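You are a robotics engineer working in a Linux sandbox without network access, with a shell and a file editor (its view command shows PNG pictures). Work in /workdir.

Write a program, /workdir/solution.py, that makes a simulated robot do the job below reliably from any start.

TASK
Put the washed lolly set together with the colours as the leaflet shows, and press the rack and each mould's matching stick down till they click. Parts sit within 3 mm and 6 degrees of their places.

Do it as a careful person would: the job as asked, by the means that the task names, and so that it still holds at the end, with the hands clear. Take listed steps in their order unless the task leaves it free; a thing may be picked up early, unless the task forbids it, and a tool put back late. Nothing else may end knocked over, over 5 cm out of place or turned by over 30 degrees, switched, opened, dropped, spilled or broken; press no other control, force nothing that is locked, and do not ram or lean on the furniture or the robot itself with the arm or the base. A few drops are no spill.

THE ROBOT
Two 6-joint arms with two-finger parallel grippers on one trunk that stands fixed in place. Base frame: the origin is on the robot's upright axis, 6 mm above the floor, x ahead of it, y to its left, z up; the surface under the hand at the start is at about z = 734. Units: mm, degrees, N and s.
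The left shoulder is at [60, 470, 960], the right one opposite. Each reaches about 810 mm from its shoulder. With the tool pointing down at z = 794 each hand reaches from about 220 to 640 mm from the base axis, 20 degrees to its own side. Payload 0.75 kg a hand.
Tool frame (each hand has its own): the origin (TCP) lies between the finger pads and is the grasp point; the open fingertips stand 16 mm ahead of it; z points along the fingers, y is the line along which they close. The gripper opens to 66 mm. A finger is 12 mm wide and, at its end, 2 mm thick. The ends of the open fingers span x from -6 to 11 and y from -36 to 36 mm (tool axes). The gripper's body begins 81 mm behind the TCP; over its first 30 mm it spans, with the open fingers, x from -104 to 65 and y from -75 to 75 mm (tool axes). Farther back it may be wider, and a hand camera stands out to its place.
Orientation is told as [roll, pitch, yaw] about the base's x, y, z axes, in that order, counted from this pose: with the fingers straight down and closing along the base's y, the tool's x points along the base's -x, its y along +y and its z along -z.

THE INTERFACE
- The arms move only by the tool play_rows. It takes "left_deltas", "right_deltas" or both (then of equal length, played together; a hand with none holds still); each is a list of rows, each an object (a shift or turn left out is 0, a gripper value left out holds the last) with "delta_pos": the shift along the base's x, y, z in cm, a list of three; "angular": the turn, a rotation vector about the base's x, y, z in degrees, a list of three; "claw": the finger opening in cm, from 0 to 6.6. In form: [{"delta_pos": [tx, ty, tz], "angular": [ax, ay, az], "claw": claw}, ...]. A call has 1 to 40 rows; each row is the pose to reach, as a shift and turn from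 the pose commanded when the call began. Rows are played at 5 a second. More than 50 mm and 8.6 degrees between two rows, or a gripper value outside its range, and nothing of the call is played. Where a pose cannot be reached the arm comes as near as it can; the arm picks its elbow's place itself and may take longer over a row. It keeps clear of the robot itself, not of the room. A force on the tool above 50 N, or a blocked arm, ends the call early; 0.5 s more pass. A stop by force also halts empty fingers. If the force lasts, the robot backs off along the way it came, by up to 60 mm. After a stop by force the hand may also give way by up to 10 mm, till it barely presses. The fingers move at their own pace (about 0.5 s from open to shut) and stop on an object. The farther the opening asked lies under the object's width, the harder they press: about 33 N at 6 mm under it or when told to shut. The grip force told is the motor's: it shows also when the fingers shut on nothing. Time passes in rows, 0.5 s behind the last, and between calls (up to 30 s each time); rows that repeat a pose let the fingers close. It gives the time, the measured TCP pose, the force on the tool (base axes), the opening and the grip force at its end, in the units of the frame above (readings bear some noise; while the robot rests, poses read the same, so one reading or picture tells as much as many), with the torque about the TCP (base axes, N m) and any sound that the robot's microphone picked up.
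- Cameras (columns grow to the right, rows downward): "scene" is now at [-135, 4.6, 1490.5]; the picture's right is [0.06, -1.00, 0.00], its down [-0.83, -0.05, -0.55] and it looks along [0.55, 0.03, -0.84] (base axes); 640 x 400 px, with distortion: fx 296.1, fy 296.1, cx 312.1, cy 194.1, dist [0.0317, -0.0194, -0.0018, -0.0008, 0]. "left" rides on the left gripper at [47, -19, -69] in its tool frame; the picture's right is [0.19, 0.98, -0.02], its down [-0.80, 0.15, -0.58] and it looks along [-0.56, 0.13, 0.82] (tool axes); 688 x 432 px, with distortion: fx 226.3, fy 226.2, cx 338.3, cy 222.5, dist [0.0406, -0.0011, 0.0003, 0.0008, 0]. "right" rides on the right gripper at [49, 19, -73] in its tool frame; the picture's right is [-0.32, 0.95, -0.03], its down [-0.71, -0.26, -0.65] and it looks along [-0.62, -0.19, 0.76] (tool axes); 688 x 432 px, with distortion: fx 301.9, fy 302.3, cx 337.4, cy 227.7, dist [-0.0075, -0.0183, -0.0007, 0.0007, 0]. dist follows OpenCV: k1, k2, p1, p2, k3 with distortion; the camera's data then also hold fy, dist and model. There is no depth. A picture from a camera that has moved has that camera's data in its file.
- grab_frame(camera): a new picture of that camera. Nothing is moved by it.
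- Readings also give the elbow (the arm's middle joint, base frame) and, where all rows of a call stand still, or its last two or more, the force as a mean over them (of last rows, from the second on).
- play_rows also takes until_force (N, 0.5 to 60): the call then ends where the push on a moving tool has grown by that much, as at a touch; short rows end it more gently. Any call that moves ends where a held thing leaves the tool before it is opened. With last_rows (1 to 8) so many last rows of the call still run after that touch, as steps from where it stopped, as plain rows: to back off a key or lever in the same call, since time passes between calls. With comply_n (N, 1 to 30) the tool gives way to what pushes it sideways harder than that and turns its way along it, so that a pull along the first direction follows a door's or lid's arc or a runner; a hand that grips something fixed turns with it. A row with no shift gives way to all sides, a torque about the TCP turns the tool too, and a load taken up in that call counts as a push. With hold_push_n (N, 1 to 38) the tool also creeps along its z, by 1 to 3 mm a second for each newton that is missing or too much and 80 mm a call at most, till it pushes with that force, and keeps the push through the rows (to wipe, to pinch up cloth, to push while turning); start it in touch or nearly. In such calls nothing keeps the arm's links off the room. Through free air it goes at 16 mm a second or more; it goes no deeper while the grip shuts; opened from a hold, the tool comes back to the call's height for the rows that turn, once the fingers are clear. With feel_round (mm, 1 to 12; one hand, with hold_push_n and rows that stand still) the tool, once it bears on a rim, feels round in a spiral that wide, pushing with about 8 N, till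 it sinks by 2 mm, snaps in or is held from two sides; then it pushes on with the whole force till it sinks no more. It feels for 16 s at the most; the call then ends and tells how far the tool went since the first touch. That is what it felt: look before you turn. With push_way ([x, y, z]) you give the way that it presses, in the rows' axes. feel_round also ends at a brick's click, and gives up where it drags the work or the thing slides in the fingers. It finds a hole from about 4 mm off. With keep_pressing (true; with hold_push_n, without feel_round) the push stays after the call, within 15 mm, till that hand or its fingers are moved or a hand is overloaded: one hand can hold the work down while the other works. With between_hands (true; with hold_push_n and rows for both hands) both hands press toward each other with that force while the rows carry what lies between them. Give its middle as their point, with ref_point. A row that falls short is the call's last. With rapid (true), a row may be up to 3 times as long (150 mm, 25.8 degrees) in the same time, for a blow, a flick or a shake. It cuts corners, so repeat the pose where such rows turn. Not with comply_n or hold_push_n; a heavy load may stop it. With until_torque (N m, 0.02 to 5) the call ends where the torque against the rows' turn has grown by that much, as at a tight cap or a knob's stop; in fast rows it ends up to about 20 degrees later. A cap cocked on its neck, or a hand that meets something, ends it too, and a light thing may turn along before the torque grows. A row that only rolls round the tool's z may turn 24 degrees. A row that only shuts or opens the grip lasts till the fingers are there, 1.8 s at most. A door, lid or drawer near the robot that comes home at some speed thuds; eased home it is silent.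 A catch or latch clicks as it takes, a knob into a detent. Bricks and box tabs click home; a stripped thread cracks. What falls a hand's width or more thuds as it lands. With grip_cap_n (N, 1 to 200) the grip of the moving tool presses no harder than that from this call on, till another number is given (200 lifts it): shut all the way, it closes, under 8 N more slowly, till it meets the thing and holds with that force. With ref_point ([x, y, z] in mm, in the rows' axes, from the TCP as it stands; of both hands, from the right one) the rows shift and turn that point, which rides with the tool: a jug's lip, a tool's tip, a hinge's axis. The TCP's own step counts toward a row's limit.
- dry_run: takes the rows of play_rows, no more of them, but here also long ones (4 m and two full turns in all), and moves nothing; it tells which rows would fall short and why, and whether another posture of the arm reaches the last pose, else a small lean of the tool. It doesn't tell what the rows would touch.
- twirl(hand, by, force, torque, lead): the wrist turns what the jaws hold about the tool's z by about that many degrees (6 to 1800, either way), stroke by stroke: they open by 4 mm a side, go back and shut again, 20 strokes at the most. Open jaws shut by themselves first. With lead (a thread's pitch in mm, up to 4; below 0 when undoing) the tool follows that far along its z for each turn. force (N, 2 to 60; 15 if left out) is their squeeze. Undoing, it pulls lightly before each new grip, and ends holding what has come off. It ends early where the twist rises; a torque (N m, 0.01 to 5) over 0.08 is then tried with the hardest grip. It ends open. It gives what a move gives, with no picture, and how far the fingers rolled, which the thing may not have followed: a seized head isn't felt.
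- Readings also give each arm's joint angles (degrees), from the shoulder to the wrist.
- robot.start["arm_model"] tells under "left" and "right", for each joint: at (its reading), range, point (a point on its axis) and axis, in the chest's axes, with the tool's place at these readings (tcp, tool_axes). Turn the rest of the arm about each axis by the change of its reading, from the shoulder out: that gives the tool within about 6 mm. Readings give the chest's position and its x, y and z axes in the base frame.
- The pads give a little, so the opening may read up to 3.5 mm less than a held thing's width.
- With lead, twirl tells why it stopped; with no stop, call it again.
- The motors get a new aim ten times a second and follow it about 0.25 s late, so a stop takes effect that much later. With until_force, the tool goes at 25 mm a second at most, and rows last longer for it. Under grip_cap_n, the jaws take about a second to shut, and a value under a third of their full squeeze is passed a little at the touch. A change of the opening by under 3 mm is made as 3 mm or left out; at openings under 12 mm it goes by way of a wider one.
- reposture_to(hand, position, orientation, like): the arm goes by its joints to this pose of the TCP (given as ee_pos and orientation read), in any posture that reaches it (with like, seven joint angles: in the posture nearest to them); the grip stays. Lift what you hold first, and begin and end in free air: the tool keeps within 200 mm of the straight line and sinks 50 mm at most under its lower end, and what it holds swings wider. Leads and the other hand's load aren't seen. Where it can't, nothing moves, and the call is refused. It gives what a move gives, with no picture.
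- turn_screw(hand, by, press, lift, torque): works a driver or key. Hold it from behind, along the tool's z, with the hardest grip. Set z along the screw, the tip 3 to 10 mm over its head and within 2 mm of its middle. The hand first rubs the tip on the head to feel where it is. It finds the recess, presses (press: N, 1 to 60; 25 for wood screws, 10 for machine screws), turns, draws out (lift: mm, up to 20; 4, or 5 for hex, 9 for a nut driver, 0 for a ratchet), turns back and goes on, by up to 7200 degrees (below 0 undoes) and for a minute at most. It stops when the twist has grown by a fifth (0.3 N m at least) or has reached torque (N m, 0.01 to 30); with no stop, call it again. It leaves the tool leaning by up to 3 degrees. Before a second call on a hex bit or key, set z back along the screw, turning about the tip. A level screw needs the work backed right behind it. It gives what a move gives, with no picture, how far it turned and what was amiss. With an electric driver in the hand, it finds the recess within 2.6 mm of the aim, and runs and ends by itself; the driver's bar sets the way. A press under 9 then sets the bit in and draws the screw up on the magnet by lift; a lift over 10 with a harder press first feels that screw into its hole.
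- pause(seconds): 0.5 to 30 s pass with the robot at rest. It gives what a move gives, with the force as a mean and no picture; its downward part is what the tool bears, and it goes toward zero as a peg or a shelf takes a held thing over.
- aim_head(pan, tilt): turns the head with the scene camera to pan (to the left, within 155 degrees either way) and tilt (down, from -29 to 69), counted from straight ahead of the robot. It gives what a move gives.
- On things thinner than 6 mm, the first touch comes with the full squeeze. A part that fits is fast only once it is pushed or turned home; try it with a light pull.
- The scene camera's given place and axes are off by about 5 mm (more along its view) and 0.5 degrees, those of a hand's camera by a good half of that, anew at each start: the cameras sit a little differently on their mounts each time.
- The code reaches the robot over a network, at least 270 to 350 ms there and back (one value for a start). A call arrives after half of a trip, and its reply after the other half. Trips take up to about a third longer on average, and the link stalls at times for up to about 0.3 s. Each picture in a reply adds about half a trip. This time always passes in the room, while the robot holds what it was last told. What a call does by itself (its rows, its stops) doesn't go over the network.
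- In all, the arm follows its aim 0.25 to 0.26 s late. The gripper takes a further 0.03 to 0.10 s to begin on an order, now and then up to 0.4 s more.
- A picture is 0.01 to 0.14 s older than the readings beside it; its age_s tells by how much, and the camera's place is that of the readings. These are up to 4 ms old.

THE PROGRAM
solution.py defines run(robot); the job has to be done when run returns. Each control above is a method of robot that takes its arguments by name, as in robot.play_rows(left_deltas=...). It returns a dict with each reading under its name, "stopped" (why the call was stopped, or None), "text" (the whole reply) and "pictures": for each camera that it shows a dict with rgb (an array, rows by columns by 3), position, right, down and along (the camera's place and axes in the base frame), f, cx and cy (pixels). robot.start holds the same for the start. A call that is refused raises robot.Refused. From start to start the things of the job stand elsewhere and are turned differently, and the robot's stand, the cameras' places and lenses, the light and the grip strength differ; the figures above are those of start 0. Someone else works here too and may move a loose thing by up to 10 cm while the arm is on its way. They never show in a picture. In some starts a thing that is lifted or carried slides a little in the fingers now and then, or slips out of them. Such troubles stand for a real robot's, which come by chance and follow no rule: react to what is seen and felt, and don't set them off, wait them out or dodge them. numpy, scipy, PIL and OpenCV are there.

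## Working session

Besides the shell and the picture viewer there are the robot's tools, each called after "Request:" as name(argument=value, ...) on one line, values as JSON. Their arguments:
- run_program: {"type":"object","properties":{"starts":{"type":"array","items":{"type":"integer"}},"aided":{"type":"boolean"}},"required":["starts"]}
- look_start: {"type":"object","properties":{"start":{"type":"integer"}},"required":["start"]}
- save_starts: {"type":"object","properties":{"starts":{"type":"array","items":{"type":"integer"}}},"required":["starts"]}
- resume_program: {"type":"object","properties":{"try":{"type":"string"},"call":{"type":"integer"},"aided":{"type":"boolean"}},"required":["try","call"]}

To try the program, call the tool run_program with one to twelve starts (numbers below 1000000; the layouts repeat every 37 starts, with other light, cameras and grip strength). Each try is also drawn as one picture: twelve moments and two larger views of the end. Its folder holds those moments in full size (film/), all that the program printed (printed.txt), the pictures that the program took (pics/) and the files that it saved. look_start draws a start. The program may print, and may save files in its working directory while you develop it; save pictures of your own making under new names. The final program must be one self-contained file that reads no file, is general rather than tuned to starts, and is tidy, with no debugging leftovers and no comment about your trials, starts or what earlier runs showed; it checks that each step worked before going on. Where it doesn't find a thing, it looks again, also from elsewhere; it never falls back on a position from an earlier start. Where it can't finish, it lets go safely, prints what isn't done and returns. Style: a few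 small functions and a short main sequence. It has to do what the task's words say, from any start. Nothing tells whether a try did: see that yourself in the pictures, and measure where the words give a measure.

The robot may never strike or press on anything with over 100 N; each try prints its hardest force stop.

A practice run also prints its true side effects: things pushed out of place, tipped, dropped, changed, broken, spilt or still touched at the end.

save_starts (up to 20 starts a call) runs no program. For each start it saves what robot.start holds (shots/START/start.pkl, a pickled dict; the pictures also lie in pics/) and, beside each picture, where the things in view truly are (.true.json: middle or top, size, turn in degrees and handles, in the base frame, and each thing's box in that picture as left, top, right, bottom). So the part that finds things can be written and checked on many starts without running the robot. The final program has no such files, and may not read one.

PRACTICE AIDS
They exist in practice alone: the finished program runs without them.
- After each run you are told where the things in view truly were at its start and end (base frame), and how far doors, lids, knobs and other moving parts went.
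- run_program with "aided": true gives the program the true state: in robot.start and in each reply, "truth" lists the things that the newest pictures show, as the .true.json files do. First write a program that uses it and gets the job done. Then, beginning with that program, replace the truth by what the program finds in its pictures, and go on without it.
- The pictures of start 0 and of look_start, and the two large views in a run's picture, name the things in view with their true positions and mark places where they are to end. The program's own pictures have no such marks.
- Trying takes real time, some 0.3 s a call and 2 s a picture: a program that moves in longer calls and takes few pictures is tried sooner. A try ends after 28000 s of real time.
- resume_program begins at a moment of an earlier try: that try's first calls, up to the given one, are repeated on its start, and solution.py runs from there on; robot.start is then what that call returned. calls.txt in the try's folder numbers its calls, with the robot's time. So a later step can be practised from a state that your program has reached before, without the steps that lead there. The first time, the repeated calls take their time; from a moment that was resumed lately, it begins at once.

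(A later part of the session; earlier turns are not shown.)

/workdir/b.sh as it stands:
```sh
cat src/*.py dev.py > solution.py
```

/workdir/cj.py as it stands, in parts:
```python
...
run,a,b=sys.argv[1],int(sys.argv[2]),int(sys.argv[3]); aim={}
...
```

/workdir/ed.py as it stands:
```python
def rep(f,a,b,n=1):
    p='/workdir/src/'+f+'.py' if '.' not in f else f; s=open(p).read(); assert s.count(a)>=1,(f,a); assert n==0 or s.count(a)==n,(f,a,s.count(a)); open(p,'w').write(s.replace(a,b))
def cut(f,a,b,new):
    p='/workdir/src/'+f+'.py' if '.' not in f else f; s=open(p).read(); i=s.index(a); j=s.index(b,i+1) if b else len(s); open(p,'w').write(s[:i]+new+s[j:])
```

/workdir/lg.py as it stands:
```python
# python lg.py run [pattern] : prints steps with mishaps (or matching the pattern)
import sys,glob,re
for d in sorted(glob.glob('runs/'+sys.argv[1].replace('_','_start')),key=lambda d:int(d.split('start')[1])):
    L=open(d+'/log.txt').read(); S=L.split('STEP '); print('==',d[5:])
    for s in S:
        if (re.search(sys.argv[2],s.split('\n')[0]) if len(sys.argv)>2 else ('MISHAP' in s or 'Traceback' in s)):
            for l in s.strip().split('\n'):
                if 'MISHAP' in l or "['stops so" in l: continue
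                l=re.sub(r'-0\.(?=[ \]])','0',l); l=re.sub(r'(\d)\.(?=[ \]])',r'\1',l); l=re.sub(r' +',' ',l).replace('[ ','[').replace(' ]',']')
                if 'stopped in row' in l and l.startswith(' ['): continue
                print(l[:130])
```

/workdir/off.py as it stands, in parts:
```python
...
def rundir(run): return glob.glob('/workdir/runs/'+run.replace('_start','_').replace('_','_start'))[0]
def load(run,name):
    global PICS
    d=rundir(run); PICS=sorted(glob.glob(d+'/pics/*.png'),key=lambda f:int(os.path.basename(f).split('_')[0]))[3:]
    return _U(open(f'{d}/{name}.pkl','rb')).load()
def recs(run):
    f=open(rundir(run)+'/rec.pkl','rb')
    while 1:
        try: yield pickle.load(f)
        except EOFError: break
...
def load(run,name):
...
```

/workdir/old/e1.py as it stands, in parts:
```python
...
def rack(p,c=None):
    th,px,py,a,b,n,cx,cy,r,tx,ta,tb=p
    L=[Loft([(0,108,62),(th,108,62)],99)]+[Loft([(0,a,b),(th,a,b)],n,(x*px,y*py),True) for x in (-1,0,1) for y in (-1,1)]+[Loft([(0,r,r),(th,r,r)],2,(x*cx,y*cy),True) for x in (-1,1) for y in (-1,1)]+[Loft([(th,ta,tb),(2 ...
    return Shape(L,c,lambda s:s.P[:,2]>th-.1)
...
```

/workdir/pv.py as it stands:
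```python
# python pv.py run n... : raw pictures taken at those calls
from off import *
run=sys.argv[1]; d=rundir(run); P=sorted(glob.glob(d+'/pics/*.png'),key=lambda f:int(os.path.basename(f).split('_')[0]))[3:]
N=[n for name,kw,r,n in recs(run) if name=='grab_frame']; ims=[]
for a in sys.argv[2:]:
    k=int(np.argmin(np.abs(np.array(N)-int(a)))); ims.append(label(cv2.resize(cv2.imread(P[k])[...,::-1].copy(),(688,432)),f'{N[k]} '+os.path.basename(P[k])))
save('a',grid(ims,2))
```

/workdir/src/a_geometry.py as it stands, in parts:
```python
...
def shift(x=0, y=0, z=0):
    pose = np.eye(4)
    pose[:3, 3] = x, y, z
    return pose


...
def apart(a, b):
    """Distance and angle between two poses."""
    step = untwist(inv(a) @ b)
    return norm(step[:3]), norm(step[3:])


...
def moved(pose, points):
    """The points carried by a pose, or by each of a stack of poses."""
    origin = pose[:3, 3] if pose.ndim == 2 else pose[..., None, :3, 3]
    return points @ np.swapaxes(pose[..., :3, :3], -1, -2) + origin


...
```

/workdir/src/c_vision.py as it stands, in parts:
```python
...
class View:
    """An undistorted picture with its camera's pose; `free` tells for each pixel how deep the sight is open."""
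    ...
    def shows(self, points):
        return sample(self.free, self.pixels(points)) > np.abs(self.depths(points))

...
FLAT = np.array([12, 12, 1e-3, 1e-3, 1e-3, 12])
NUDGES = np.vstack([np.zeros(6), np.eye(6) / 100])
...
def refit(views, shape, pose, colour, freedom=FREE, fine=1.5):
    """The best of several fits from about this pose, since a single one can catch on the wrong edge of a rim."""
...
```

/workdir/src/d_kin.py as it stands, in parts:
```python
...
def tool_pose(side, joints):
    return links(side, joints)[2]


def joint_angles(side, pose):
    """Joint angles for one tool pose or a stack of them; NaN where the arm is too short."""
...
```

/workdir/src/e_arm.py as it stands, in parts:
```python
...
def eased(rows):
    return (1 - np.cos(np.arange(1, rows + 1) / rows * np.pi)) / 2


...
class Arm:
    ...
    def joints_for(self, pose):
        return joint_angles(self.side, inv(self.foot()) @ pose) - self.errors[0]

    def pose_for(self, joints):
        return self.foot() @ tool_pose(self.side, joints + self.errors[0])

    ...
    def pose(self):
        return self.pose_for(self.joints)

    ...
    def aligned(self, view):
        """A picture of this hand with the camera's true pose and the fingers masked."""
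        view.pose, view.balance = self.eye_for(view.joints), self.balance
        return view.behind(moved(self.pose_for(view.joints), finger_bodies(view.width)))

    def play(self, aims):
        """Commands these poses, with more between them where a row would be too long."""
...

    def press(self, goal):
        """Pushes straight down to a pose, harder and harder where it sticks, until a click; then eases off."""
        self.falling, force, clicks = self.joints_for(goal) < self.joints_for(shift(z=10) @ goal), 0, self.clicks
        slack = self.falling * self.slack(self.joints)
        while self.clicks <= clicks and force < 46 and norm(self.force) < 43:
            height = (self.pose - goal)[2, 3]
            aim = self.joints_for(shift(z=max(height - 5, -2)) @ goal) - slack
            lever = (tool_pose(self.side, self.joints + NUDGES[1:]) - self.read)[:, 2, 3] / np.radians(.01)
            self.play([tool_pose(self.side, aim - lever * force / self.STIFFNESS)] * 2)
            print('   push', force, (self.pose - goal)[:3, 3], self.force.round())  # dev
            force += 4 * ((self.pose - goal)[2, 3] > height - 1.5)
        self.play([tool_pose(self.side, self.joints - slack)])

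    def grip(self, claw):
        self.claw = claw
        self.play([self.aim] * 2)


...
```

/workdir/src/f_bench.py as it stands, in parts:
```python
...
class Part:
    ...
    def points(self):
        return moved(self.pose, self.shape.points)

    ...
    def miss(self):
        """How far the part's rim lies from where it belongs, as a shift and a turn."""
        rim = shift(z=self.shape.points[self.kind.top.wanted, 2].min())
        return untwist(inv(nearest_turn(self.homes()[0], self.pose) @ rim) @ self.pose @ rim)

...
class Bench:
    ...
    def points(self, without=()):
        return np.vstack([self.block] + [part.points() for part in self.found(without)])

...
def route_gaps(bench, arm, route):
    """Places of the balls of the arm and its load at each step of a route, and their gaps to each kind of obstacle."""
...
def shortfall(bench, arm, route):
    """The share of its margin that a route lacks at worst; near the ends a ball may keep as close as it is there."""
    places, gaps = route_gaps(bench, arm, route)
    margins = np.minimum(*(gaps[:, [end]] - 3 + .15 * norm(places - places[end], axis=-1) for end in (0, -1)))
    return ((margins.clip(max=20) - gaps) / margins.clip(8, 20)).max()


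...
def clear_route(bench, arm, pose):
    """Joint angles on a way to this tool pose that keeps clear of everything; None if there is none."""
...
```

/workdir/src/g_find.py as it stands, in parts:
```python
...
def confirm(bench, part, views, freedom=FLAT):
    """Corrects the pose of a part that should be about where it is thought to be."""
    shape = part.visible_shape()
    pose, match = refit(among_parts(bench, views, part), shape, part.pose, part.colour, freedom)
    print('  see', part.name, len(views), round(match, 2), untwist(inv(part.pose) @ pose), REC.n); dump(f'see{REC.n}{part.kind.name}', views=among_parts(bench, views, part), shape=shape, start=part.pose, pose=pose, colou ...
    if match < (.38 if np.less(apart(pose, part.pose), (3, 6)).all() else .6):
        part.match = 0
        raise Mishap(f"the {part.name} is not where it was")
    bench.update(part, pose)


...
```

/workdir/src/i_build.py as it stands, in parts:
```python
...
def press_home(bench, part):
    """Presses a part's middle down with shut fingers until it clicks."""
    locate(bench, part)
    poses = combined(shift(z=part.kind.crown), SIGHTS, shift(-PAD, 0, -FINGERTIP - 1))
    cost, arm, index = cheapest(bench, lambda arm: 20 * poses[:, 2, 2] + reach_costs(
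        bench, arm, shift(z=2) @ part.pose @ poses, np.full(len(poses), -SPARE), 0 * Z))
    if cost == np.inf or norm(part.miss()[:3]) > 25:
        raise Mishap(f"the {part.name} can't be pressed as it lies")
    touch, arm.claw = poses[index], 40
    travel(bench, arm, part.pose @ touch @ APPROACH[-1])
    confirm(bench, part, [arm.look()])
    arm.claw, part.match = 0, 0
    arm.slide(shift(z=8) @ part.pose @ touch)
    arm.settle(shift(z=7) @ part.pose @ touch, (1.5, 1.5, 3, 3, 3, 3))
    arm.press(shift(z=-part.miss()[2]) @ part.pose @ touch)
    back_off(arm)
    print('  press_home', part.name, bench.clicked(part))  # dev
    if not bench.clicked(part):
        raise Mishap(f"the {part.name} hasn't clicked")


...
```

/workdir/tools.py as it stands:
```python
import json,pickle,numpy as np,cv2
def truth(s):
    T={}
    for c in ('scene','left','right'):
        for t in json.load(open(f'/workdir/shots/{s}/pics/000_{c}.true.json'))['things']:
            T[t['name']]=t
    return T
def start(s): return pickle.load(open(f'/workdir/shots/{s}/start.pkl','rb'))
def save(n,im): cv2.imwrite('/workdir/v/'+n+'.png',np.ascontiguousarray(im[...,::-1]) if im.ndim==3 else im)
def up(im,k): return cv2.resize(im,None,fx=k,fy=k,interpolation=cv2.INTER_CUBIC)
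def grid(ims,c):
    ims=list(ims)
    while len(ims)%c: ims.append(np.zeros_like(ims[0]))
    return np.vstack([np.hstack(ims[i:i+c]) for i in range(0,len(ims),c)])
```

```bash
cd /workdir && python lg.py 031_23 | grep -v '^ push' | cut -c1-120; python lg.py 031_17 | grep -v '^ push' | cut -c1-120; grep -c ROUTE runs/031_*/log.txt; grep -h "^other\|^\[(" runs/031_*/log.txt | cut -c1-330
```

```text
== 031_start23
seat_rack rack 102 188.3
 pick rack right 13.9 13 [0.3 0 -1 396.4 -169.7 767.9]
 see rack 1 0.97 [0.3 -0.4 0 0 0 0] 105
 see rack 1 0.96 [-0.1 0.1 0 0 0 0] 108
 shut right rack 8.0 7.4 0 [-1.1 0.2 0.9 -0.2 -0.4 0.3] 110 239.7
 see stand 2 0.93 [0.1 0 0 0 0 0] 115
 see rack 2 0.97 [-0.5 -0.7 -1.2 -0.2 0.6 -0.1] 115
 see stand 2 0.92 [0.2 0 0 0 0 0] 119
 see rack 2 0.97 [0.3 -0.4 0.8 -0.2 0 0.1] 119
 see rack 2 0.96 [0.5 0.4 5.2 0.4 -2.6 0.2] 129
 rack [-0.4 -0.8 5.4 -0.1 -2.7 -0.1] [10.6 7.3 10.5]
 see rack 2 0.95 [0.4 0.4 3.1 0.2 -1.6 0] 132
 rack [-1.1 1 6.2 -0.2 -2.4 -0.7] [-9.6 -8.5 0.6]
 see rack 2 0.98 [0.5 1.1 3.6 0 -1.9 0.6] 135
 rack [0.7 0.1 6.5 -0.4 -2.3 -0.2] [-5.3 -6.5 2.5]
 see rack 2 0.97 [0.1 1 2.7 0 -1.3 0.7] 138
 rack [-0.9 -1.2 7 -0.3 -2 0.3] [0.8 1.2 3.7]
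the right arm is too short
 LAG right [-2.1 -0.6 -9.3] 2 [0.7 1.1 -0.6] 141
the rack can't be put down as it is held
 meet 21.4 51 [-0.5 0 0.9]
 LAG right [1.9 2.1 10.4] 15 [-6 -8.8 -1.6] 145
 see rack 2 0.92 [-2.4 -1.5 -12.8 0.3 6.7 -1] 148
 see rack 3 0.93 [0.1 0 -0.2 0.1 0.1 0] 150
 shut left rack 8.0 7.4 0 [0.3 0 -0.2 -0.1 -0.1 0.1] 155 309.7
 meet 10.0 27 [-0.2 0.1 1]
 see rack 2 0.97 [0.1 0.5 -0.7 0.4 -0.1 -0.2] 162
 see rack 3 0.96 [0 0 0 0.2 0 0] 164
 shut right rack 8.0 7.4 0 [0.3 0.2 0 0.2 0.2 0.1] 166 333.0
 see stand 2 0.93 [-4.8 0.4 0 0 0 -0.6] 172
 see rack 2 0.96 [-0.2 -1 -1.7 -0.2 0.2 0] 172
 see stand 2 0.94 [0.1 0 0 0 0 0] 176
 see rack 2 0.97 [-0.1 0 -0.4 0.1 0.1 -0.2] 176
 see rack 2 0.95 [-0.1 0 -0.3 0 0.3 0.1] 186
 rack [1 -0.3 2.1 -0.4 -0.3 -0.1] [-6.6 -6.4 3.7]
 see rack 2 0.97 [-1.3 0 1.9 -0.1 0 0] 190
== 031_start17
put_in yellow stick 401 871.2
 pick yellow stick right 23.0 1707 [0 0.2 -1 436.9 -121.3 778.9]
 see yellow stick 1 0.98 [0 0.1 -0.1 0 0.1 0] 403
 see yellow stick 1 0.93 [-0.1 0 0.1 0 -0.2 -0.1] 405
 shut right yellow stick 6.4 7.4 0 [0 -0.5 -0.2 -0.1 0.1 0.1] 407 889.7
 meet 9.8 9 [-0.2 0.4 0.9]
 ROUTE right 0.4 408
the right arm stopped: stopped in row 16 (right hand): the held thing left the tool; the commanded pose is now the measu
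 search yellow stick [370.3 -31.8 822.4] 3 0.96 [-0.8 -0.5 -0.4 405.4 -64.4 765.5] 419
 pick yellow stick right 31.6 995 [-0.3 0.6 -0.8 440.6 -51.6 791.4]
 see yellow stick 1 0.94 [0 0 0 -0.1 0 0] 421
 see yellow stick 1 0.93 [0 -0.2 0.1 0.1 0 0] 423
 shut right yellow stick 6.4 7.5 0 [-1.4 0 -1.1 0 -0.2 0.1] 425 933.0
 meet 10.6 1149 [0 0.9 0.4]
 see yellow stick 2 0.99 [-0.1 0.7 0.7 0.4 1.2 -0.4] 431
 see yellow stick 3 0.99 [-0.1 -0.1 0.1 0 -0.4 0.1] 433
 shut left yellow stick 10.4 11.6 0 [0 0.2 -1.3 0 0 0] 435 960.8
 see rack 2 0.68 [-19.8 -0.3 0 0 0 4] 442
 see yellow stick 2 0.95 [-0.4 -0.6 -1.5 -1.4 -0.7 0.5] 442
 pressed False [1.9 0.7 -0.8 0.1 0.3 -0.1] [-4.6 6.4 0.6]
 ROUTE left 0.4 469
 search yellow stick [325.5 57.9 822.4] 3 0.92 [0 0.1 1 326.9 60.7 822.1] 472
 see yellow stick 1 0.92 [-0.3 0.1 0 0 0 0.3] 474
 press_home yellow stick False
the yellow stick hasn't clicked
 search yellow stick [326.8 60.5 822.4] 3 0.91 [0 0.2 1 326.8 59.7 822.3] 496
SEATED yellow stick [4 -0.7 3.8 -1 9 -4.9] 496 1068.9
 pick yellow stick left 11.3 9 [0 -0.2 -1 326.1 66.6 846.9]
 see yellow stick 1 0.88 [2.4 -0.5 0.4 -0.1 0 0.6] 499
 see yellow stick 1 0.88 [-1.9 0.3 -0.3 0.2 0 -1.1] 501
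 shut left yellow stick 10.4 11.6 0 [0.4 -0.3 -0.1 0 0.2 0] 503 1089.6
 see rack 2 0.85 [-8.4 0.2 0 0 0 0] 508
 see yellow stick 2 0.93 [-0.9 -0.1 -0.4 0.5 0.2 0.4] 508
 [517 t1121.4] None ['heard: snap']
 pressed True [-2.6 -1.9 0.7 -0.4 0.8 0] [1.4 -1.1 5.5]
 see rack 2 0.96 [-0.4 -0.4 0 0 0 -0.1] 522
 see yellow stick 2 0.99 [0.4 0.4 0.5 0.2 0.2 -0.1] 522
SEATED yellow stick [-1.7 -1.2 1.1 -0.3 1 0] 522 1126.2
runs/031_start14/log.txt:5
runs/031_start16/log.txt:9
runs/031_start17/log.txt:5
runs/031_start18/log.txt:3
runs/031_start20/log.txt:2
runs/031_start23/log.txt:3
runs/031_start24/log.txt:2
runs/031_start25/log.txt:5
runs/031_start28/log.txt:8
runs/031_start9/log.txt:4
other [('stick', 102, 0.51)]
[('stand', 0.84), ('rack', 1.0), ('red mould', 0.88), ('orange mould', 0.92), ('yellow mould', 0.86), ('green mould', 0.76), ('blue mould', 0.92), ('purple mould', 0.81), ('red stick', 0.83), ('orange stick', 0.89), ('yellow stick', 0.83), ('green stick', 0.88), ('blue stick', 0.74), ('purple stick', 0.67)]
other []
[('stand', 0.89), ('rack', 1.0), ('red mould', 0.95), ('orange mould', 0.85), ('yellow mould', 0.86), ('green mould', 0.85), ('blue mould', 0.79), ('purple mould', 0.8), ('red stick', 0.91), ('orange stick', 0.9), ('yellow stick', 0.91), ('green stick', 0.77), ('blue stick', 0.81), ('purple stick', 0.9)]
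other []
[('stand', 0.88), ('rack', 1.0), ('red mould', 0.84), ('orange mould', 0.94), ('yellow mould', 0.93), ('green mould', 0.77), ('blue mould', 0.86), ('purple mould', 0.78), ('red stick', 0.83), ('orange stick', 0.85), ('yellow stick', 0.88), ('green stick', 0.9), ('blue stick', 0.92), ('purple stick', 0.87)]
other [('mould', 108, 0.38)]
[('stand', 0.89), ('rack', 1.0), ('red mould', 0.93), ('orange mould', 0.94), ('yellow mould', 0.94), ('green mould', 0.87), ('blue mould', 0.86), ('purple mould', 0.75), ('red stick', 0.88), ('orange stick', 0.92), ('yellow stick', 0.84), ('green stick', 0.84), ('blue stick', 0.81), ('purple stick', 0.85)]
other []
[('stand', 0.88), ('rack', 1.0), ('red mould', 0.89), ('orange mould', 0.95), ('yellow mould', 0.86), ('green mould', 0.9), ('blue mould', 0.83), ('purple mould', 0.85), ('red stick', 0.89), ('orange stick', 0.92), ('yellow stick', 0.83), ('green stick', 0.94), ('blue stick', 0.8), ('purple stick', 0.93)]
other []
[('stand', 0.86), ('rack', 1.0), ('red mould', 0.88), ('orange mould', 0.91), ('yellow mould', 0.85), ('green mould', 0.8), ('blue mould', 0.95), ('purple mould', 0.76), ('red stick', 0.82), ('orange stick', 0.8), ('yellow stick', 0.87), ('green stick', 0.86), ('blue stick', 0.84), ('purple stick', 0.74)]
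other [('stick', 101, 0.5), ('mould', 103, 0.5), ('mould', 106, 0.47)]
[('stand', 0.91), ('rack', 1.0), ('red mould', 0.9), ('orange mould', 0.98), ('yellow mould', 0.94), ('green mould', 0.85), ('blue mould', 0.73), ('purple mould', 0.77), ('red stick', 0.88), ('orange stick', 0.89), ('yellow stick', 0.91), ('green stick', 0.77), ('blue stick', 0.77), ('purple stick', 0.82)]
other [('mould', 103, 0.44), ('mould', 103, 0.42)]
[('stand', 0.85), ('rack', 1.0), ('red mould', 0.9), ('orange mould', 0.84), ('yellow mould', 0.95), ('green mould', 0.87), ('blue mould', 0.89), ('purple mould', 0.71), ('red stick', 0.87), ('orange stick', 0.91), ('yellow stick', 0.91), ('green stick', 0.8), ('blue stick', 0.89), ('purple stick', 0.92)]
other [('mould', 103, 0.41), ('mould', 103, 0.39)]
[('stand', 0.89), ('rack', 1.0), ('red mould', 0.94), ('orange mould', 0.92), ('yellow mould', 0.92), ('green mould', 0.89), ('blue mould', 0.92), ('purple mould', 0.84), ('red stick', 0.82), ('orange stick', 0.92), ('yellow stick', 0.81), ('green stick', 0.83), ('blue stick', 0.87), ('purple stick', 0.73)]
other [('mould', 148, 0.58), ('stick', 99, 0.49), ('mould', 108, 0.42)]
[('stand', 0.88), ('rack', 1.0), ('red mould', 0.95), ('orange mould', 0.95), ('yellow mould', 0.91), ('green mould', 0.89), ('blue mould', 0.89), ('purple mould', 0.88), ('red stick', 0.86), ('orange stick', 0.9), ('yellow stick', 0.71), ('green stick', 0.75), ('blue stick', 0.79), ('purple stick', 0.79)]
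```

```bash
cd /workdir && python cj.py 031_17 396 442; grep -n "see rack\|search rack" runs/031_start17/log.txt | tail -12; cat > t26.py <<'EOF'
from off import *
d=load('031_17','route408'); b,arm,pose=d['bench'],d['arm'],d['pose']
print(b.stand.pose[:3,3],arm.pose[:3,3],pose[:3,3],arm.other.pose[:3,3], arm.joints, arm.joints_for(pose))
direct = arm.joints + np.outer(np.r_[0, eased(40)], arm.joints_for(pose) - arm.joints)
print(shortfall(b,arm,direct))
P,G=route_gaps(b,arm,direct); print(G.min(2).round())
EOF
python t26.py
```

```text
396 l 2 p [386 -12 841] q [ 55.4  48.9  55.3   1.6  68.4 143.2] trail [-0.2 -0.2 -0.9  0.3 -0.2  0.1] F [ 2 -4 11] 10.4 heard: snap
397 l 1 p [386 -12 841] q [ 55.4  48.9  55.3   1.5  68.3 143.2] trail [-0.2  1.1 -0.5  0.2  0.1 -0.3] F [ 8 -9  9] 10.4
398 l 2 p [386 -12 840] q [ 55.4  48.9  55.4   1.6  68.3 143.3] trail [-0.1  1.  -0.4  0.2  0.1 -0.2] F [ 2 -3  4] 20.4
399 l 7 p [386  -2 902] q [ 54.9  43.7  53.2   1.4  75.7 143.6] trail [ 0.   3.3  0.4  0.5 -0.1 -0.3] F [-1  0 -4] 20.4
402 r 20 p [ 437 -130  841] q [38.  33.1 85.4 12.7 53.7 -0.9] trail [-0.1  0.4  0.5  0.   0.3  0.2] F [-8 -6  2] 19.9
404 r 6 p [ 438 -125  806] q [38.7 37.  85.9 13.  48.9 -1.2] trail [-0.2  0.4 -0.4 -0.1  0.4 -0.1] F [3 2 4] 19.9
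406 r 4 p [ 437 -120  781] q [39.2 40.3 85.4 13.  46.2 -1.2] trail [-0.2  0.3  0.6 -0.3  0.4 -0. ] F [-8 -7  3] 19.9
407 r 2 p [ 438 -119  781] q [39.3 40.3 85.3 13.2 46.  -1.2] trail [-0.1  0.3  0.6 -0.1  0.2 -0.1] F [-6 -6  3] 6.4
408 r 6 p [ 437 -118  838] q [39.4 34.4 83.7 11.7 53.5  1.2] trail [-0.   2.7  0.9 -0.3 -0.4  0.4] F [ 0 -1 -6] 6.4
409 l 25 p [ 308  478 1063] q [  1.3 -20.7 110.6  -3.8  90.5  -1.8] trail [ 0.5  1.4  0.3 -0.1 -0.6  0.5] F [ 7 -1  4] 20.4
410 r 29 p [405 -46 906] q [34.6 36.2 80.9 57.9 64.8 31.2] trail [  3.1  -8.7   2.  -31.   -7.3 -19.7] F [-2  0  0] 0.0 stopped in row 16 (right hand): the held thing left the tool; the commanded pose is now the measured one
411 l 2 p [ 308  478 1063] q [  1.3 -20.7 110.6  -3.8  90.5  -1.8] trail [ 0.5  1.4  0.2 -0.1 -0.6  0.5] F [1 1 2] 20.4
412 r 2 p [405 -46 906] q [34.6 36.2 80.9 57.9 64.8 31.2] trail [ 0.   1.1  0.3  0.  -0.  -0. ] F [-1  0  0] 0.0
413 r 6 p [424 -88 941] q [29.3 32.3 80.4 55.1 71.3 32.2] trail [ 0.2  2.7  0.7 -0.1 -0.2  0. ] F [ 0  0 -6] 0.0
414 r 10 p [384 -96 910] q [ 31.7  22.4 107.4  74.8  50.4  40.5] trail [ 0.   2.2 -0.3 -0.7  0.1  0.2] F [ 9  5 -3] 65.8
416 r 10 p [423 -70 914] q [30.7 41.  70.9 54.3 78.  80.9] trail [ 0.2  0.1  0.8 -0.3 -0.3 -0.1] F [-12  -6   0] 65.8
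418 r 12 p [449 -91 875] q [ 23.9  51.8  70.4  71.5  84.3 105. ] trail [ 0.1  0.   0.7 -0.6 -0.4 -0.4] F [-8 -3  3] 65.8
420 r 11 p [463 -83 842] q [ 30.2  47.4  67.8  45.2  68.7 145.5] trail [-0.1  2.9  0.3 -0.3  0.5 -0.3] F [-1 -1 -4] 20.4
422 r 5 p [451 -64 817] q [ 32.7  49.8  68.2  46.   64.8 145.3] trail [-0.1  0.1  0.8 -0.6  0.2 -0.1] F [-10  -8   3] 20.4
424 r 4 p [445 -49 796] q [ 34.4  52.6  67.   46.9  62.5 145.2] trail [ 0.  -0.   1.  -0.5 -0.2 -0.1] F [-11  -8   4] 20.4
425 r 2 p [446 -48 796] q [ 34.4  52.8  66.6  47.   62.7 145.1] trail [ 0.   0.3  0.6 -0.5 -0.  -0.1] F [-11  -7   2] 6.4
426 r 6 p [445 -47 854] q [ 34.4  47.3  65.4  45.1  67.8 150.4] trail [ 0.   2.9  0.7 -0.1 -0.3 -0.1] F [-2 -1 -5] 6.4
427 r 28 p [ 457 -160  908] q [ 51.5  26.9  90.  -43.2  59.7 109.9] trail [-0.1  2.6 -0.4  0.7  0.4 -0.1] F [ 8 10 -2] 6.4
428 r 27 p [402 -52 923] q [  65.7   27.3  111.5 -115.9   50.8   77.3] trail [-0.  -0.1 -0.1  0.7 -0.3 -0.6] F [ 0 -1  3] 6.4
430 l 24 p [399  78 952] q [ 30.6  22.8 105.1  86.7  55.5  25.6] trail [-0.3  1.7 -0.3 -0.3  0.6 -0.6] F [-8  5  1] 24.4
432 l 5 p [397  45 947] q [ 35.2  24.9 102.   88.7  50.2  26.7] trail [-0.4  1.6 -0.2 -0.1  0.5 -0.6] F [-6  6  1] 24.4
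434 l 4 p [396  20 939] q [37.8 28.1 98.6 90.7 48.5 26.6] trail [-0.2  1.6 -0.2  0.1  0.3 -0.4] F [-8  6  2] 24.4
435 l 2 p [397  20 938] q [37.8 28.3 98.4 90.4 48.5 26.7] trail [-0.2  1.7 -0.4 -0.1  0.4 -0.3] F [-7  8  1] 10.4
436 r 2 p [402 -52 922] q [  65.6   27.4  111.5 -116.    50.8   77.4] trail [-0.   0.1 -0.1  0.7 -0.2 -0.5] F [1 1 2] 16.5
437 r 7 p [349 -73 932] q [  72.2   21.2  120.7 -111.5   55.8   78. ] trail [-0.2  2.1 -0.1 -0.1 -0.6 -0.2] F [ 5  8 -6] 16.5
438 l 21 p [ 284   31 1150] q [48.   4.1 82.8 45.3 63.6  0.1] trail [-0.5  1.4  0.5  0.3  0.1 -0.4] F [-5  6 -6] 10.4
439 l 21 p [329  37 909] q [ 59.7  35.1  67.1  -4.   79.2 -31.8] trail [-0.3  1.6 -0.5 -0.2  0.2 -0.3] F [-7 13 -2] 10.4
440 r 20 p [216 -28 952] q [ 78.2   8.5 107.  -29.3  40.   65.7] trail [ 0.1 -0.   0.6  0.4  0.2 -0.4] F [ -2 -10  -1] 65.8
128:  see rack 2 0.96 [-0.2 -0.1 -0.  -0.  -0.   0.1] 323
140:  see rack 2 0.9 [ 0.2  0.   0.  -0.  -0.   0.1] 346
151:  see rack 2 0.94 [ 0.1  0.   0.  -0.  -0.   0.1] 361
164:  see rack 2 0.93 [-0.3 -0.  -0.   0.   0.  -0.2] 383
178:  see rack 2 0.93 [-0.  -0.1 -0.  -0.  -0.   0. ] 401
201:  see rack 2 0.68 [-19.8  -0.3  -0.   -0.   -0.    4. ] 442
246:  see rack 2 0.85 [-8.4  0.2 -0.  -0.  -0.   0. ] 508
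257:  see rack 2 0.96 [-0.4 -0.4 -0.   0.   0.  -0.1] 522
271:  see rack 2 0.95 [-0.1 -0.1 -0.   0.   0.  -0. ] 545
285:  see rack 2 0.92 [-0.   0.2  0.   0.   0.  -0.1] 563
297:  see rack 2 0.93 [-0.1 -0.2 -0.  -0.  -0.   0.1] 585
309:  see rack 2 0.94 [-0.2 -0.1 -0.  -0.  -0.   0. ] 600
[356.12  39.3  742.92] [ 436.22 -120.62  836.2 ] [419.92 -19.85 911.43] [386.14  -4.   903.48] [39.38 34.37 83.69 11.74 53.49  1.17] [31.49 45.82 78.96 88.59 72.7  50.97]
2.631936969193093
[[ 31.  31.  31.  32.  32.  33.  35.  36.  32.  28.  24.  19.  14.   8.   2.   1.   1.  -0.  -0.  -2.   2.  10.   9.   6.   4.   5.   6.  11.  16.  21.  25.  29.  32.  36.  39.  42.  44.  46.  46.  46.  46.]
 [ inf  inf  inf  inf  inf  inf  inf  inf  inf  inf  inf  inf  inf  inf  inf  inf  inf  inf  inf  inf  inf  inf  inf  inf  inf  inf  inf  inf  inf  inf  inf  inf  inf  inf  inf  inf  inf  inf  inf  inf  inf]
 [ 77.  76.  76.  76.  75.  74.  73.  72.  71.  70.  69.  68.  67.  67.  67.  67.  68.  69.  70.  70.  71.  73.  74.  76.  78.  81.  83.  84.  82.  80.  79.  77.  75.  74.  73.  72.  71.  70.  70.  69.  69.]
 [ 28.  28.  28.  27.  27.  26.  25.  24.  22.  21.  20.  18.  17.  16.  15.  14.  14.  14.  15.  16.  17.  14.   7.  -1.  -5.  -5. -12. -13. -14. -16. -17. -17. -16. -17. -16. -18. -19. -20. -20. -19. -19.]]
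```

```bash
cd /workdir && python pv.py 031_17 400 403 415 419 421 441 && echo ok
```

```text
ok
```

View /workdir/v/a.png

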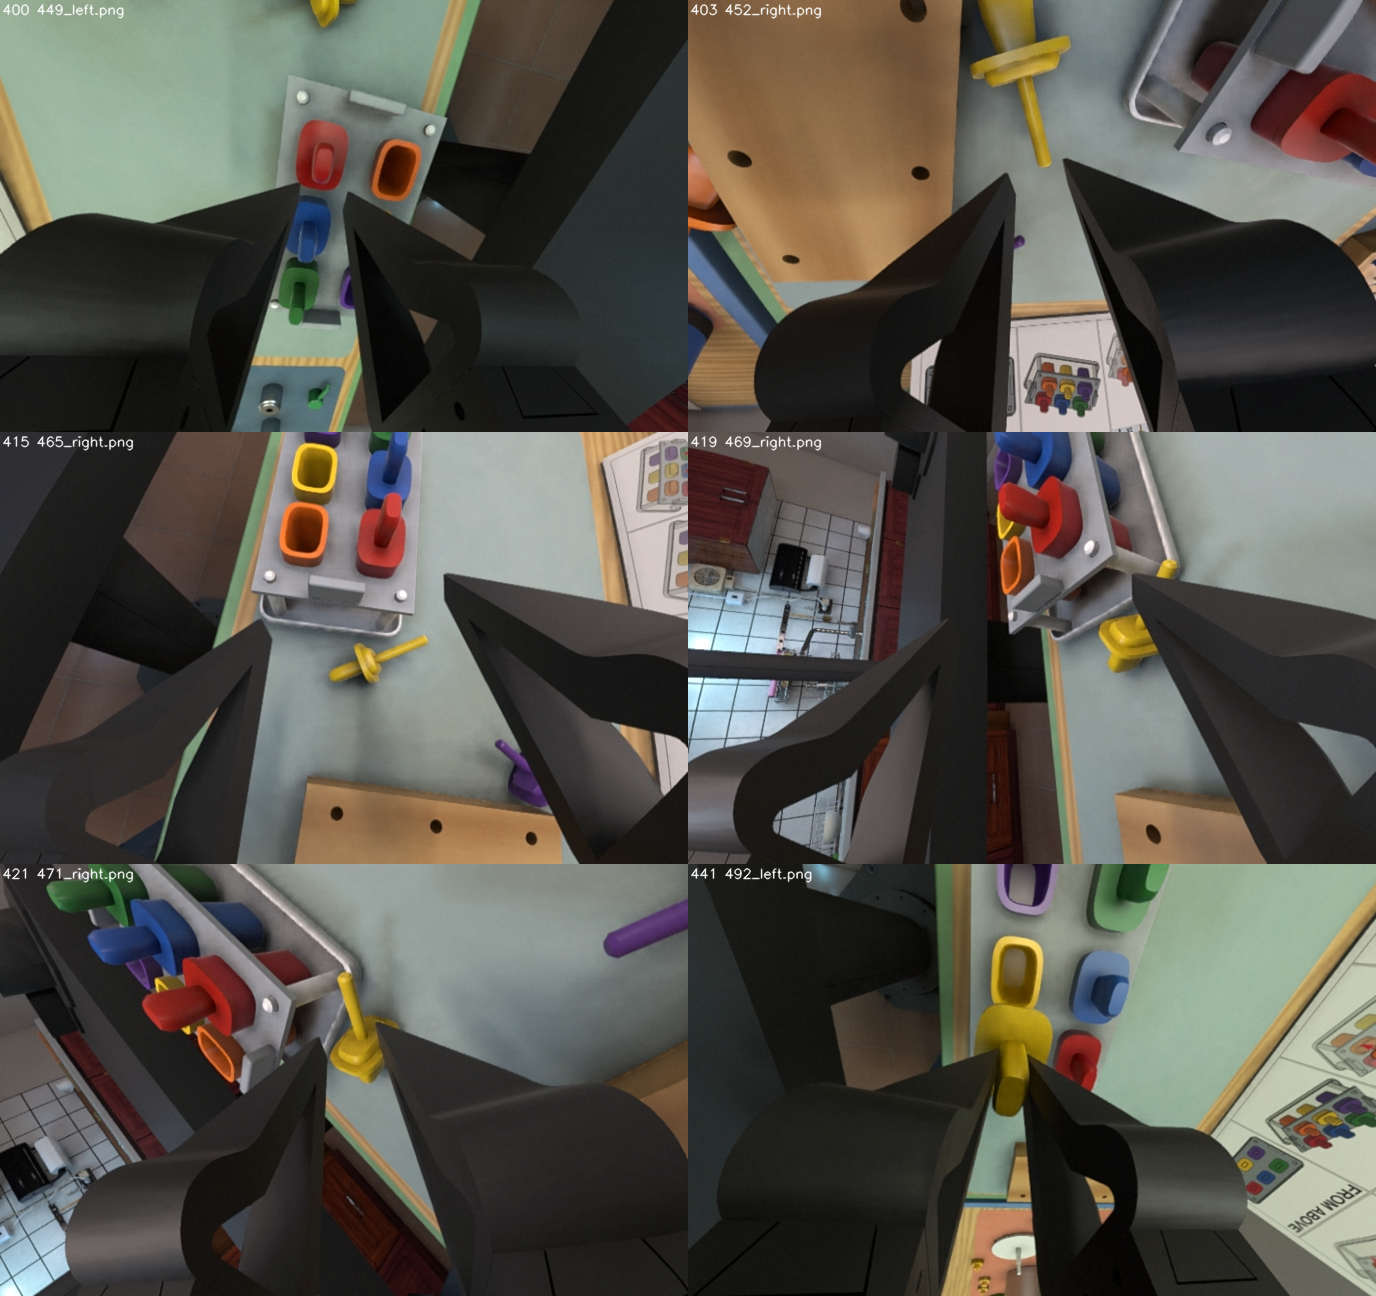

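```bash
cd /workdir && cat > t27.py <<'EOF'
from off import *
d=load('031_17','mis410'); b=d['bench']; arm=b.arms[1]
d0=rundir('031_17'); P=sorted(glob.glob(d0+'/pics/*.png'),key=lambda f:int(os.path.basename(f).split('_')[0]))[3:]
k=0
for name,kw,r,n in recs('031_17'):
    if name!='grab_frame': continue
    f=P[k]; k+=1
    if 400<=n<=442:
        c=kw['camera']; a=b.arms[c=='right']; v=View({**r['pictures'][c],'rgb':cv2.imread(f)[...,::-1].copy()})
        v.joints,v.width=joint_angles(a.side,v.pose@inv(a.mount)),30; v=a.aligned(v)
        o=[]
        for dy in (0,28):
            p,m=refit([v],b.rack.shape,shift(0,dy)@b.rack.pose,None,FLAT); o.append((p[:2,3].round(),round(m,2)))
        print(n,c,v.shows(b.rack.points()).mean().round(2),o)
EOF
python t27.py
```

```text
400 left 0.79 [(array([356.,  39.]), np.float64(0.71)), (array([357.,  54.]), np.float64(0.54))]
401 right 0.93 [(array([356.,  39.]), np.float64(0.79)), (array([356.,  50.]), np.float64(0.75))]
403 right 0.26 [(array([355.,  38.]), np.float64(0.77)), (array([354.,  75.]), np.float64(0.64))]
405 right 0.13 [(array([356.,  39.]), np.float64(0.82)), (array([355.,  67.]), np.float64(0.66))]
415 right 0.82 [(array([357.,  48.]), np.float64(0.66)), (array([355.,  67.]), np.float64(0.72))]
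417 right 0.66 [(array([358.,  37.]), np.float64(0.67)), (array([355.,  67.]), np.float64(0.72))]
419 right 0.78 [(array([359.,  30.]), np.float64(0.59)), (array([355.,  67.]), np.float64(0.74))]
421 right 0.72 [(array([359.,  26.]), np.float64(0.55)), (array([355.,  67.]), np.float64(0.62))]
423 right 0.67 [(array([364.,  34.]), np.float64(0.51)), (array([357.,  69.]), np.float64(0.53))]
429 right 0.21 [(array([357.,  29.]), np.float64(0.51)), (array([357.,  75.]), np.float64(0.49))]
431 left 0.32 [(array([363.,  53.]), np.float64(0.62)), (array([355.,  68.]), np.float64(0.82))]
433 left 0.21 [(array([364.,  44.]), np.float64(0.61)), (array([355.,  68.]), np.float64(0.77))]
441 left 0.7 [(array([358.,  39.]), np.float64(0.52)), (array([355.,  62.]), np.float64(0.58))]
442 right 1.0 [(array([356.,  53.]), np.float64(0.58)), (array([354.,  67.]), np.float64(0.79))]
```

```bash
cd /workdir && cat > t26.py <<'EOF'
from off import *
d=load('031_17','route408'); b,arm,pose=d['bench'],d['arm'],d['pose']
arm.other.joints=np.array([1.3,-20.7,110.6,-3.8,90.5,-1.8])
r=clear_route(b,arm,pose)
P,G=route_gaps(b,arm,r); print(G.min(2)[0].round()); print(r[::4].round(1))
print(moved(arm.pose_for(r[::4])@arm.hold,np.array([[0,0,35.],[0,0,0]])).reshape(-1,6).round())
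q=np.array([[34.6,36.2,80.9,57.9,64.8,31.2]]); P,G=route_gaps(b,arm,q); print(G.min(2),moved(arm.pose_for(q[0])@arm.hold,np.array([[0,0,35.],[0,0,0]])))
print([(p.name,moved(p.pose,np.array([0,0,35.])).round()) for p in b.sticks if p.placed]); print(arm.hold.round(2), inv(arm.hold)[:3,3], moved(inv(arm.hold),np.array([3,0,16.])))
EOF
python t26.py; grep -h "left the tool\|slipped" runs/02[6-9]_*/log.txt runs/03*/log.txt | grep -v "^   \[" | cut -c1-70 | sort | uniq -c
```

```text
[31. 34. 38. 41. 44. 42. 41. 38. 35. 31. 27. 24. 22. 22. 22. 24. 25. 23. 24. 26. 29. 33. 34. 36. 39. 42. 46. 49. 51. 53. 54. 56. 57. 58. 58. 58. 57. 56. 54. 50. 46.]
[[39.4 34.4 83.7 11.7 53.5  1.2]
 [39.2 33.1 83.6 13.6 54.   2.4]
 [38.6 32.5 83.2 19.1 55.3  5.9]
 [37.8 32.7 82.7 27.6 57.4 11.4]
 [36.7 33.6 82.1 38.3 60.1 18.4]
 [35.4 35.1 81.3 50.2 63.1 26.1]
 [34.2 37.1 80.6 62.  66.1 33.8]
 [33.1 39.4 79.9 72.8 68.7 40.7]
 [32.2 41.8 79.4 81.3 70.9 46.2]
 [31.7 44.  79.1 86.7 72.2 49.8]
 [31.5 45.8 79.  88.6 72.7 51. ]]
[[ 384. -149.  804.  412. -133.  817.]
 [ 382. -141.  816.  411. -127.  830.]
 [ 370. -125.  829.  402. -114.  841.]
 [ 355. -100.  846.  388.  -95.  853.]
 [ 341.  -69.  869.  376.  -71.  870.]
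 [ 336.  -38.  899.  369.  -47.  891.]
 [ 343.  -13.  930.  372.  -25.  914.]
 [ 360.    3.  957.  382.  -11.  934.]
 [ 380.   11.  974.  395.   -3.  946.]
 [ 396.   13.  977.  406.   -1.  947.]
 [ 402.   14.  968.  410.   -0.  937.]]
[[ 36.09]
 [   inf]
 [ 71.39]
 [449.66]] [[340.67 -20.68 920.12]
 [370.85 -32.28 906.74]]
[('green stick', array([384.,  98., 853.])), ('blue stick', array([385.,  40., 853.])), ('red stick', array([387., -18., 854.]))]
[[-0.04 -0.25  0.97 29.26]
 [ 0.98 -0.17  0.    0.  ]
 [ 0.17  0.95  0.26 15.72]
 [ 0.    0.    0.    1.  ]] [ -1.33  -7.57 -32.31] [  1.22   6.9  -25.31]
      1 the left arm stopped: stopped in row 12 (left hand): the held thing le
      2 the left arm stopped: stopped in row 6 (left hand): the held thing lef
      1 the right arm stopped: stopped in row 16 (right hand): the held thing 
      1 the right arm stopped: stopped in row 6 (right hand): the held thing l
```

```bash
cd /workdir && for d in runs/02[6-9]_* runs/03*; do n=$(grep -c '^  rack \[' $d/log.txt 2>/dev/null); echo -n "$n "; done; echo; for d in runs/02[6-9]_* runs/03*; do n=$(grep -c '^  rack \[' $d/log.txt 2>/dev/null); if [ "$n" -gt 1 ]; then echo $d; grep '^  rack \[' $d/log.txt | sed 's/  */ /g'; fi; done
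```

```text
 1 1 1 3 1 1 1 1 1 7 1 1 1 1 1 1 1 1 1 1 1 1 1 1 1 5 1 1 1 1 
runs/029_start26
 rack [-1.8 2.3 11.8 -5.7 2.9 -0.2] [-5.4 5.4 9.1]
 rack [-2.5 4.5 11.7 -0.5 0.4 -0.2] [ 15.6 -14.5 6.2]
 rack [ 1.9 0.3 2.3 -0.1 0.3 0. ] [ 15.5 -14.4 0.2]
runs/029_start7
 rack [ 4.5 0.1 12. -0. -0.8 0.9] [ 2.9 1.5 16.2]
 rack [ 4.6 -0. 13.6 -0.1 -1.6 0.9] [ 7.3 5.7 17.5]
 rack [ 4.6 -0. 12.7 -0. -1.1 0.9] [ 5.4 3.1 16.8]
 rack [ 5.4 -1.4 12.8 -0. -1.2 0.7] [ 2.9 2.9 15.7]
 rack [ 5.5 -2.2 12.3 -0.1 -0.9 0.6] [-1. -1.2 13.9]
 rack [ 2. -1.7 11.3 -0.2 -0.6 0.3] [ 0.6 -1. 20.9]
 rack [-0.6 0.2 2.2 0.4 -0.6 0. ] [ 1. -0.3 5.5]
runs/031_start23
 rack [-0.4 -0.8 5.4 -0.1 -2.7 -0.1] [10.6 7.3 10.5]
 rack [-1.1 1. 6.2 -0.2 -2.4 -0.7] [-9.6 -8.5 0.6]
 rack [ 0.7 0.1 6.5 -0.4 -2.3 -0.2] [-5.3 -6.5 2.5]
 rack [-0.9 -1.2 7. -0.3 -2. 0.3] [0.8 1.2 3.7]
 rack [ 1. -0.3 2.1 -0.4 -0.3 -0.1] [-6.6 -6.4 3.7]bash: [: : integer expected
```

```bash
cd /workdir && cat > e6.py <<'EOF'
from ed import *
cut('e_arm','    def press(','    def grip','''    def press(self, goal):
        """Pushes straight down to a pose, harder and harder where it sticks, until a click; then eases off."""
        self.falling, force, clicks = self.joints_for(goal) < self.joints_for(shift(z=10) @ goal), 0, self.clicks
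        slack, height = self.falling * self.slack(self.joints), (self.pose - goal)[2, 3]
        level = height
        while self.clicks <= clicks and force < 35 and norm(self.force) < 40:
            level = max(level - 5, 11) if height > 13 else max(height - 4, -2)  # so a jerk ends short of the seat
            aim = self.joints_for(shift(z=level) @ goal) - slack
            lever = (tool_pose(self.side, self.joints + NUDGES[1:]) - self.read)[:, 2, 3] / np.radians(.01)
            self.play([tool_pose(self.side, aim - lever * force / self.STIFFNESS)] * 2)
            print('   push', force, (self.pose - goal)[:3, 3], self.force.round())  # dev
            height, before = (self.pose - goal)[2, 3], height
            force += 2 * (level <= 11 and height > before - 1.5)
        self.play([tool_pose(self.side, self.joints - slack)])

''')
rep('i_build','''    if cost == np.inf or norm(part.miss()[:3]) > 25:''','''    if cost == np.inf or norm(part.miss()[:3]) > 25 or norm(part.miss()[3:]) > 6:''')
rep('g_find','''    if match < (.38 if np.less(apart(pose, part.pose), (3, 6)).all() else .6):''','''    if match < (.38 if np.less(apart(pose, part.pose), (3, 6)).all() else .6 if part.colour else .78):''')
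EOF
python e6.py && sh b.sh; grep -hE "^  see (rack|stand)" runs/029_*/log.txt runs/03*/log.txt | python -c "
import sys,re,numpy as np
for l in sys.stdin:
    v=[float(x) for x in re.findall(r'-?\d+\.?\d*',l)]
    if np.linalg.norm(v[2:5])>3 and v[1]<.9: print(l,end='')
"; grep "^STEP" runs/031_start14/log.txt | sed -n 12,16p; grep "^STEP" runs/031_start9/log.txt | sed -n 12,16p;  grep "^STEP" runs/031_start28/log.txt | sed -n 12,16p; ls *.py | tr '\n' ' '
```

```text
  see rack 2 0.85 [-7.4 -0.4 -0.   0.   0.  -0.2] 677
  see rack 2 0.89 [-5.1 -1.8  0.   0.   0.  -0. ] 365
  see rack 2 0.8 [ 0.2  0.5 -7.6 -0.1 -0.9  0. ] 113
  see rack 2 0.68 [-19.8  -0.3  -0.   -0.   -0.    4. ] 442
  see rack 2 0.85 [-8.4  0.2 -0.  -0.  -0.   0. ] 508
  see rack 2 0.89 [-0.5 -4.3  0.  -0.  -0.  -0.1] 315
STEP put_in red mould 268 598.0
STEP put_in orange mould 287 641.9
STEP put_in green mould 312 698.1
STEP draw_near rack 337 750.4
STEP put_in purple stick 337 750.4
STEP put_in green mould 275 605.5
STEP draw_near rack 317 696.8
STEP put_in green stick 317 696.8
STEP put_in blue stick 358 787.5
STEP put_in red stick 471 1001.9
STEP put_in yellow mould 269 612.7
STEP draw_near rack 300 684.6
STEP put_in purple stick 300 684.6
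STEP put_in yellow stick 407 898.6
STEP put_in blue stick 457 1008.0
cj.py dev.py e1.py e2.py e3.py e4.py e5.py e6.py ed.py lg.py mp.py off.py pb.py plot.py ps.py ps2.py pv.py pz.py solution.py sv.py t1.py t10.py t11.py t12.py t13.py t14.py t15.py t16.py t17.py t18.py t19.py t2.py t20.py t21.py t22.py t23.py t24.py t25.py t26.py t27.py t28.py t29.py t3.py t30.py t31.py t32.py t33.py t4.py t5.py t6.py t7.py t8.py t9.py tools.py 
```

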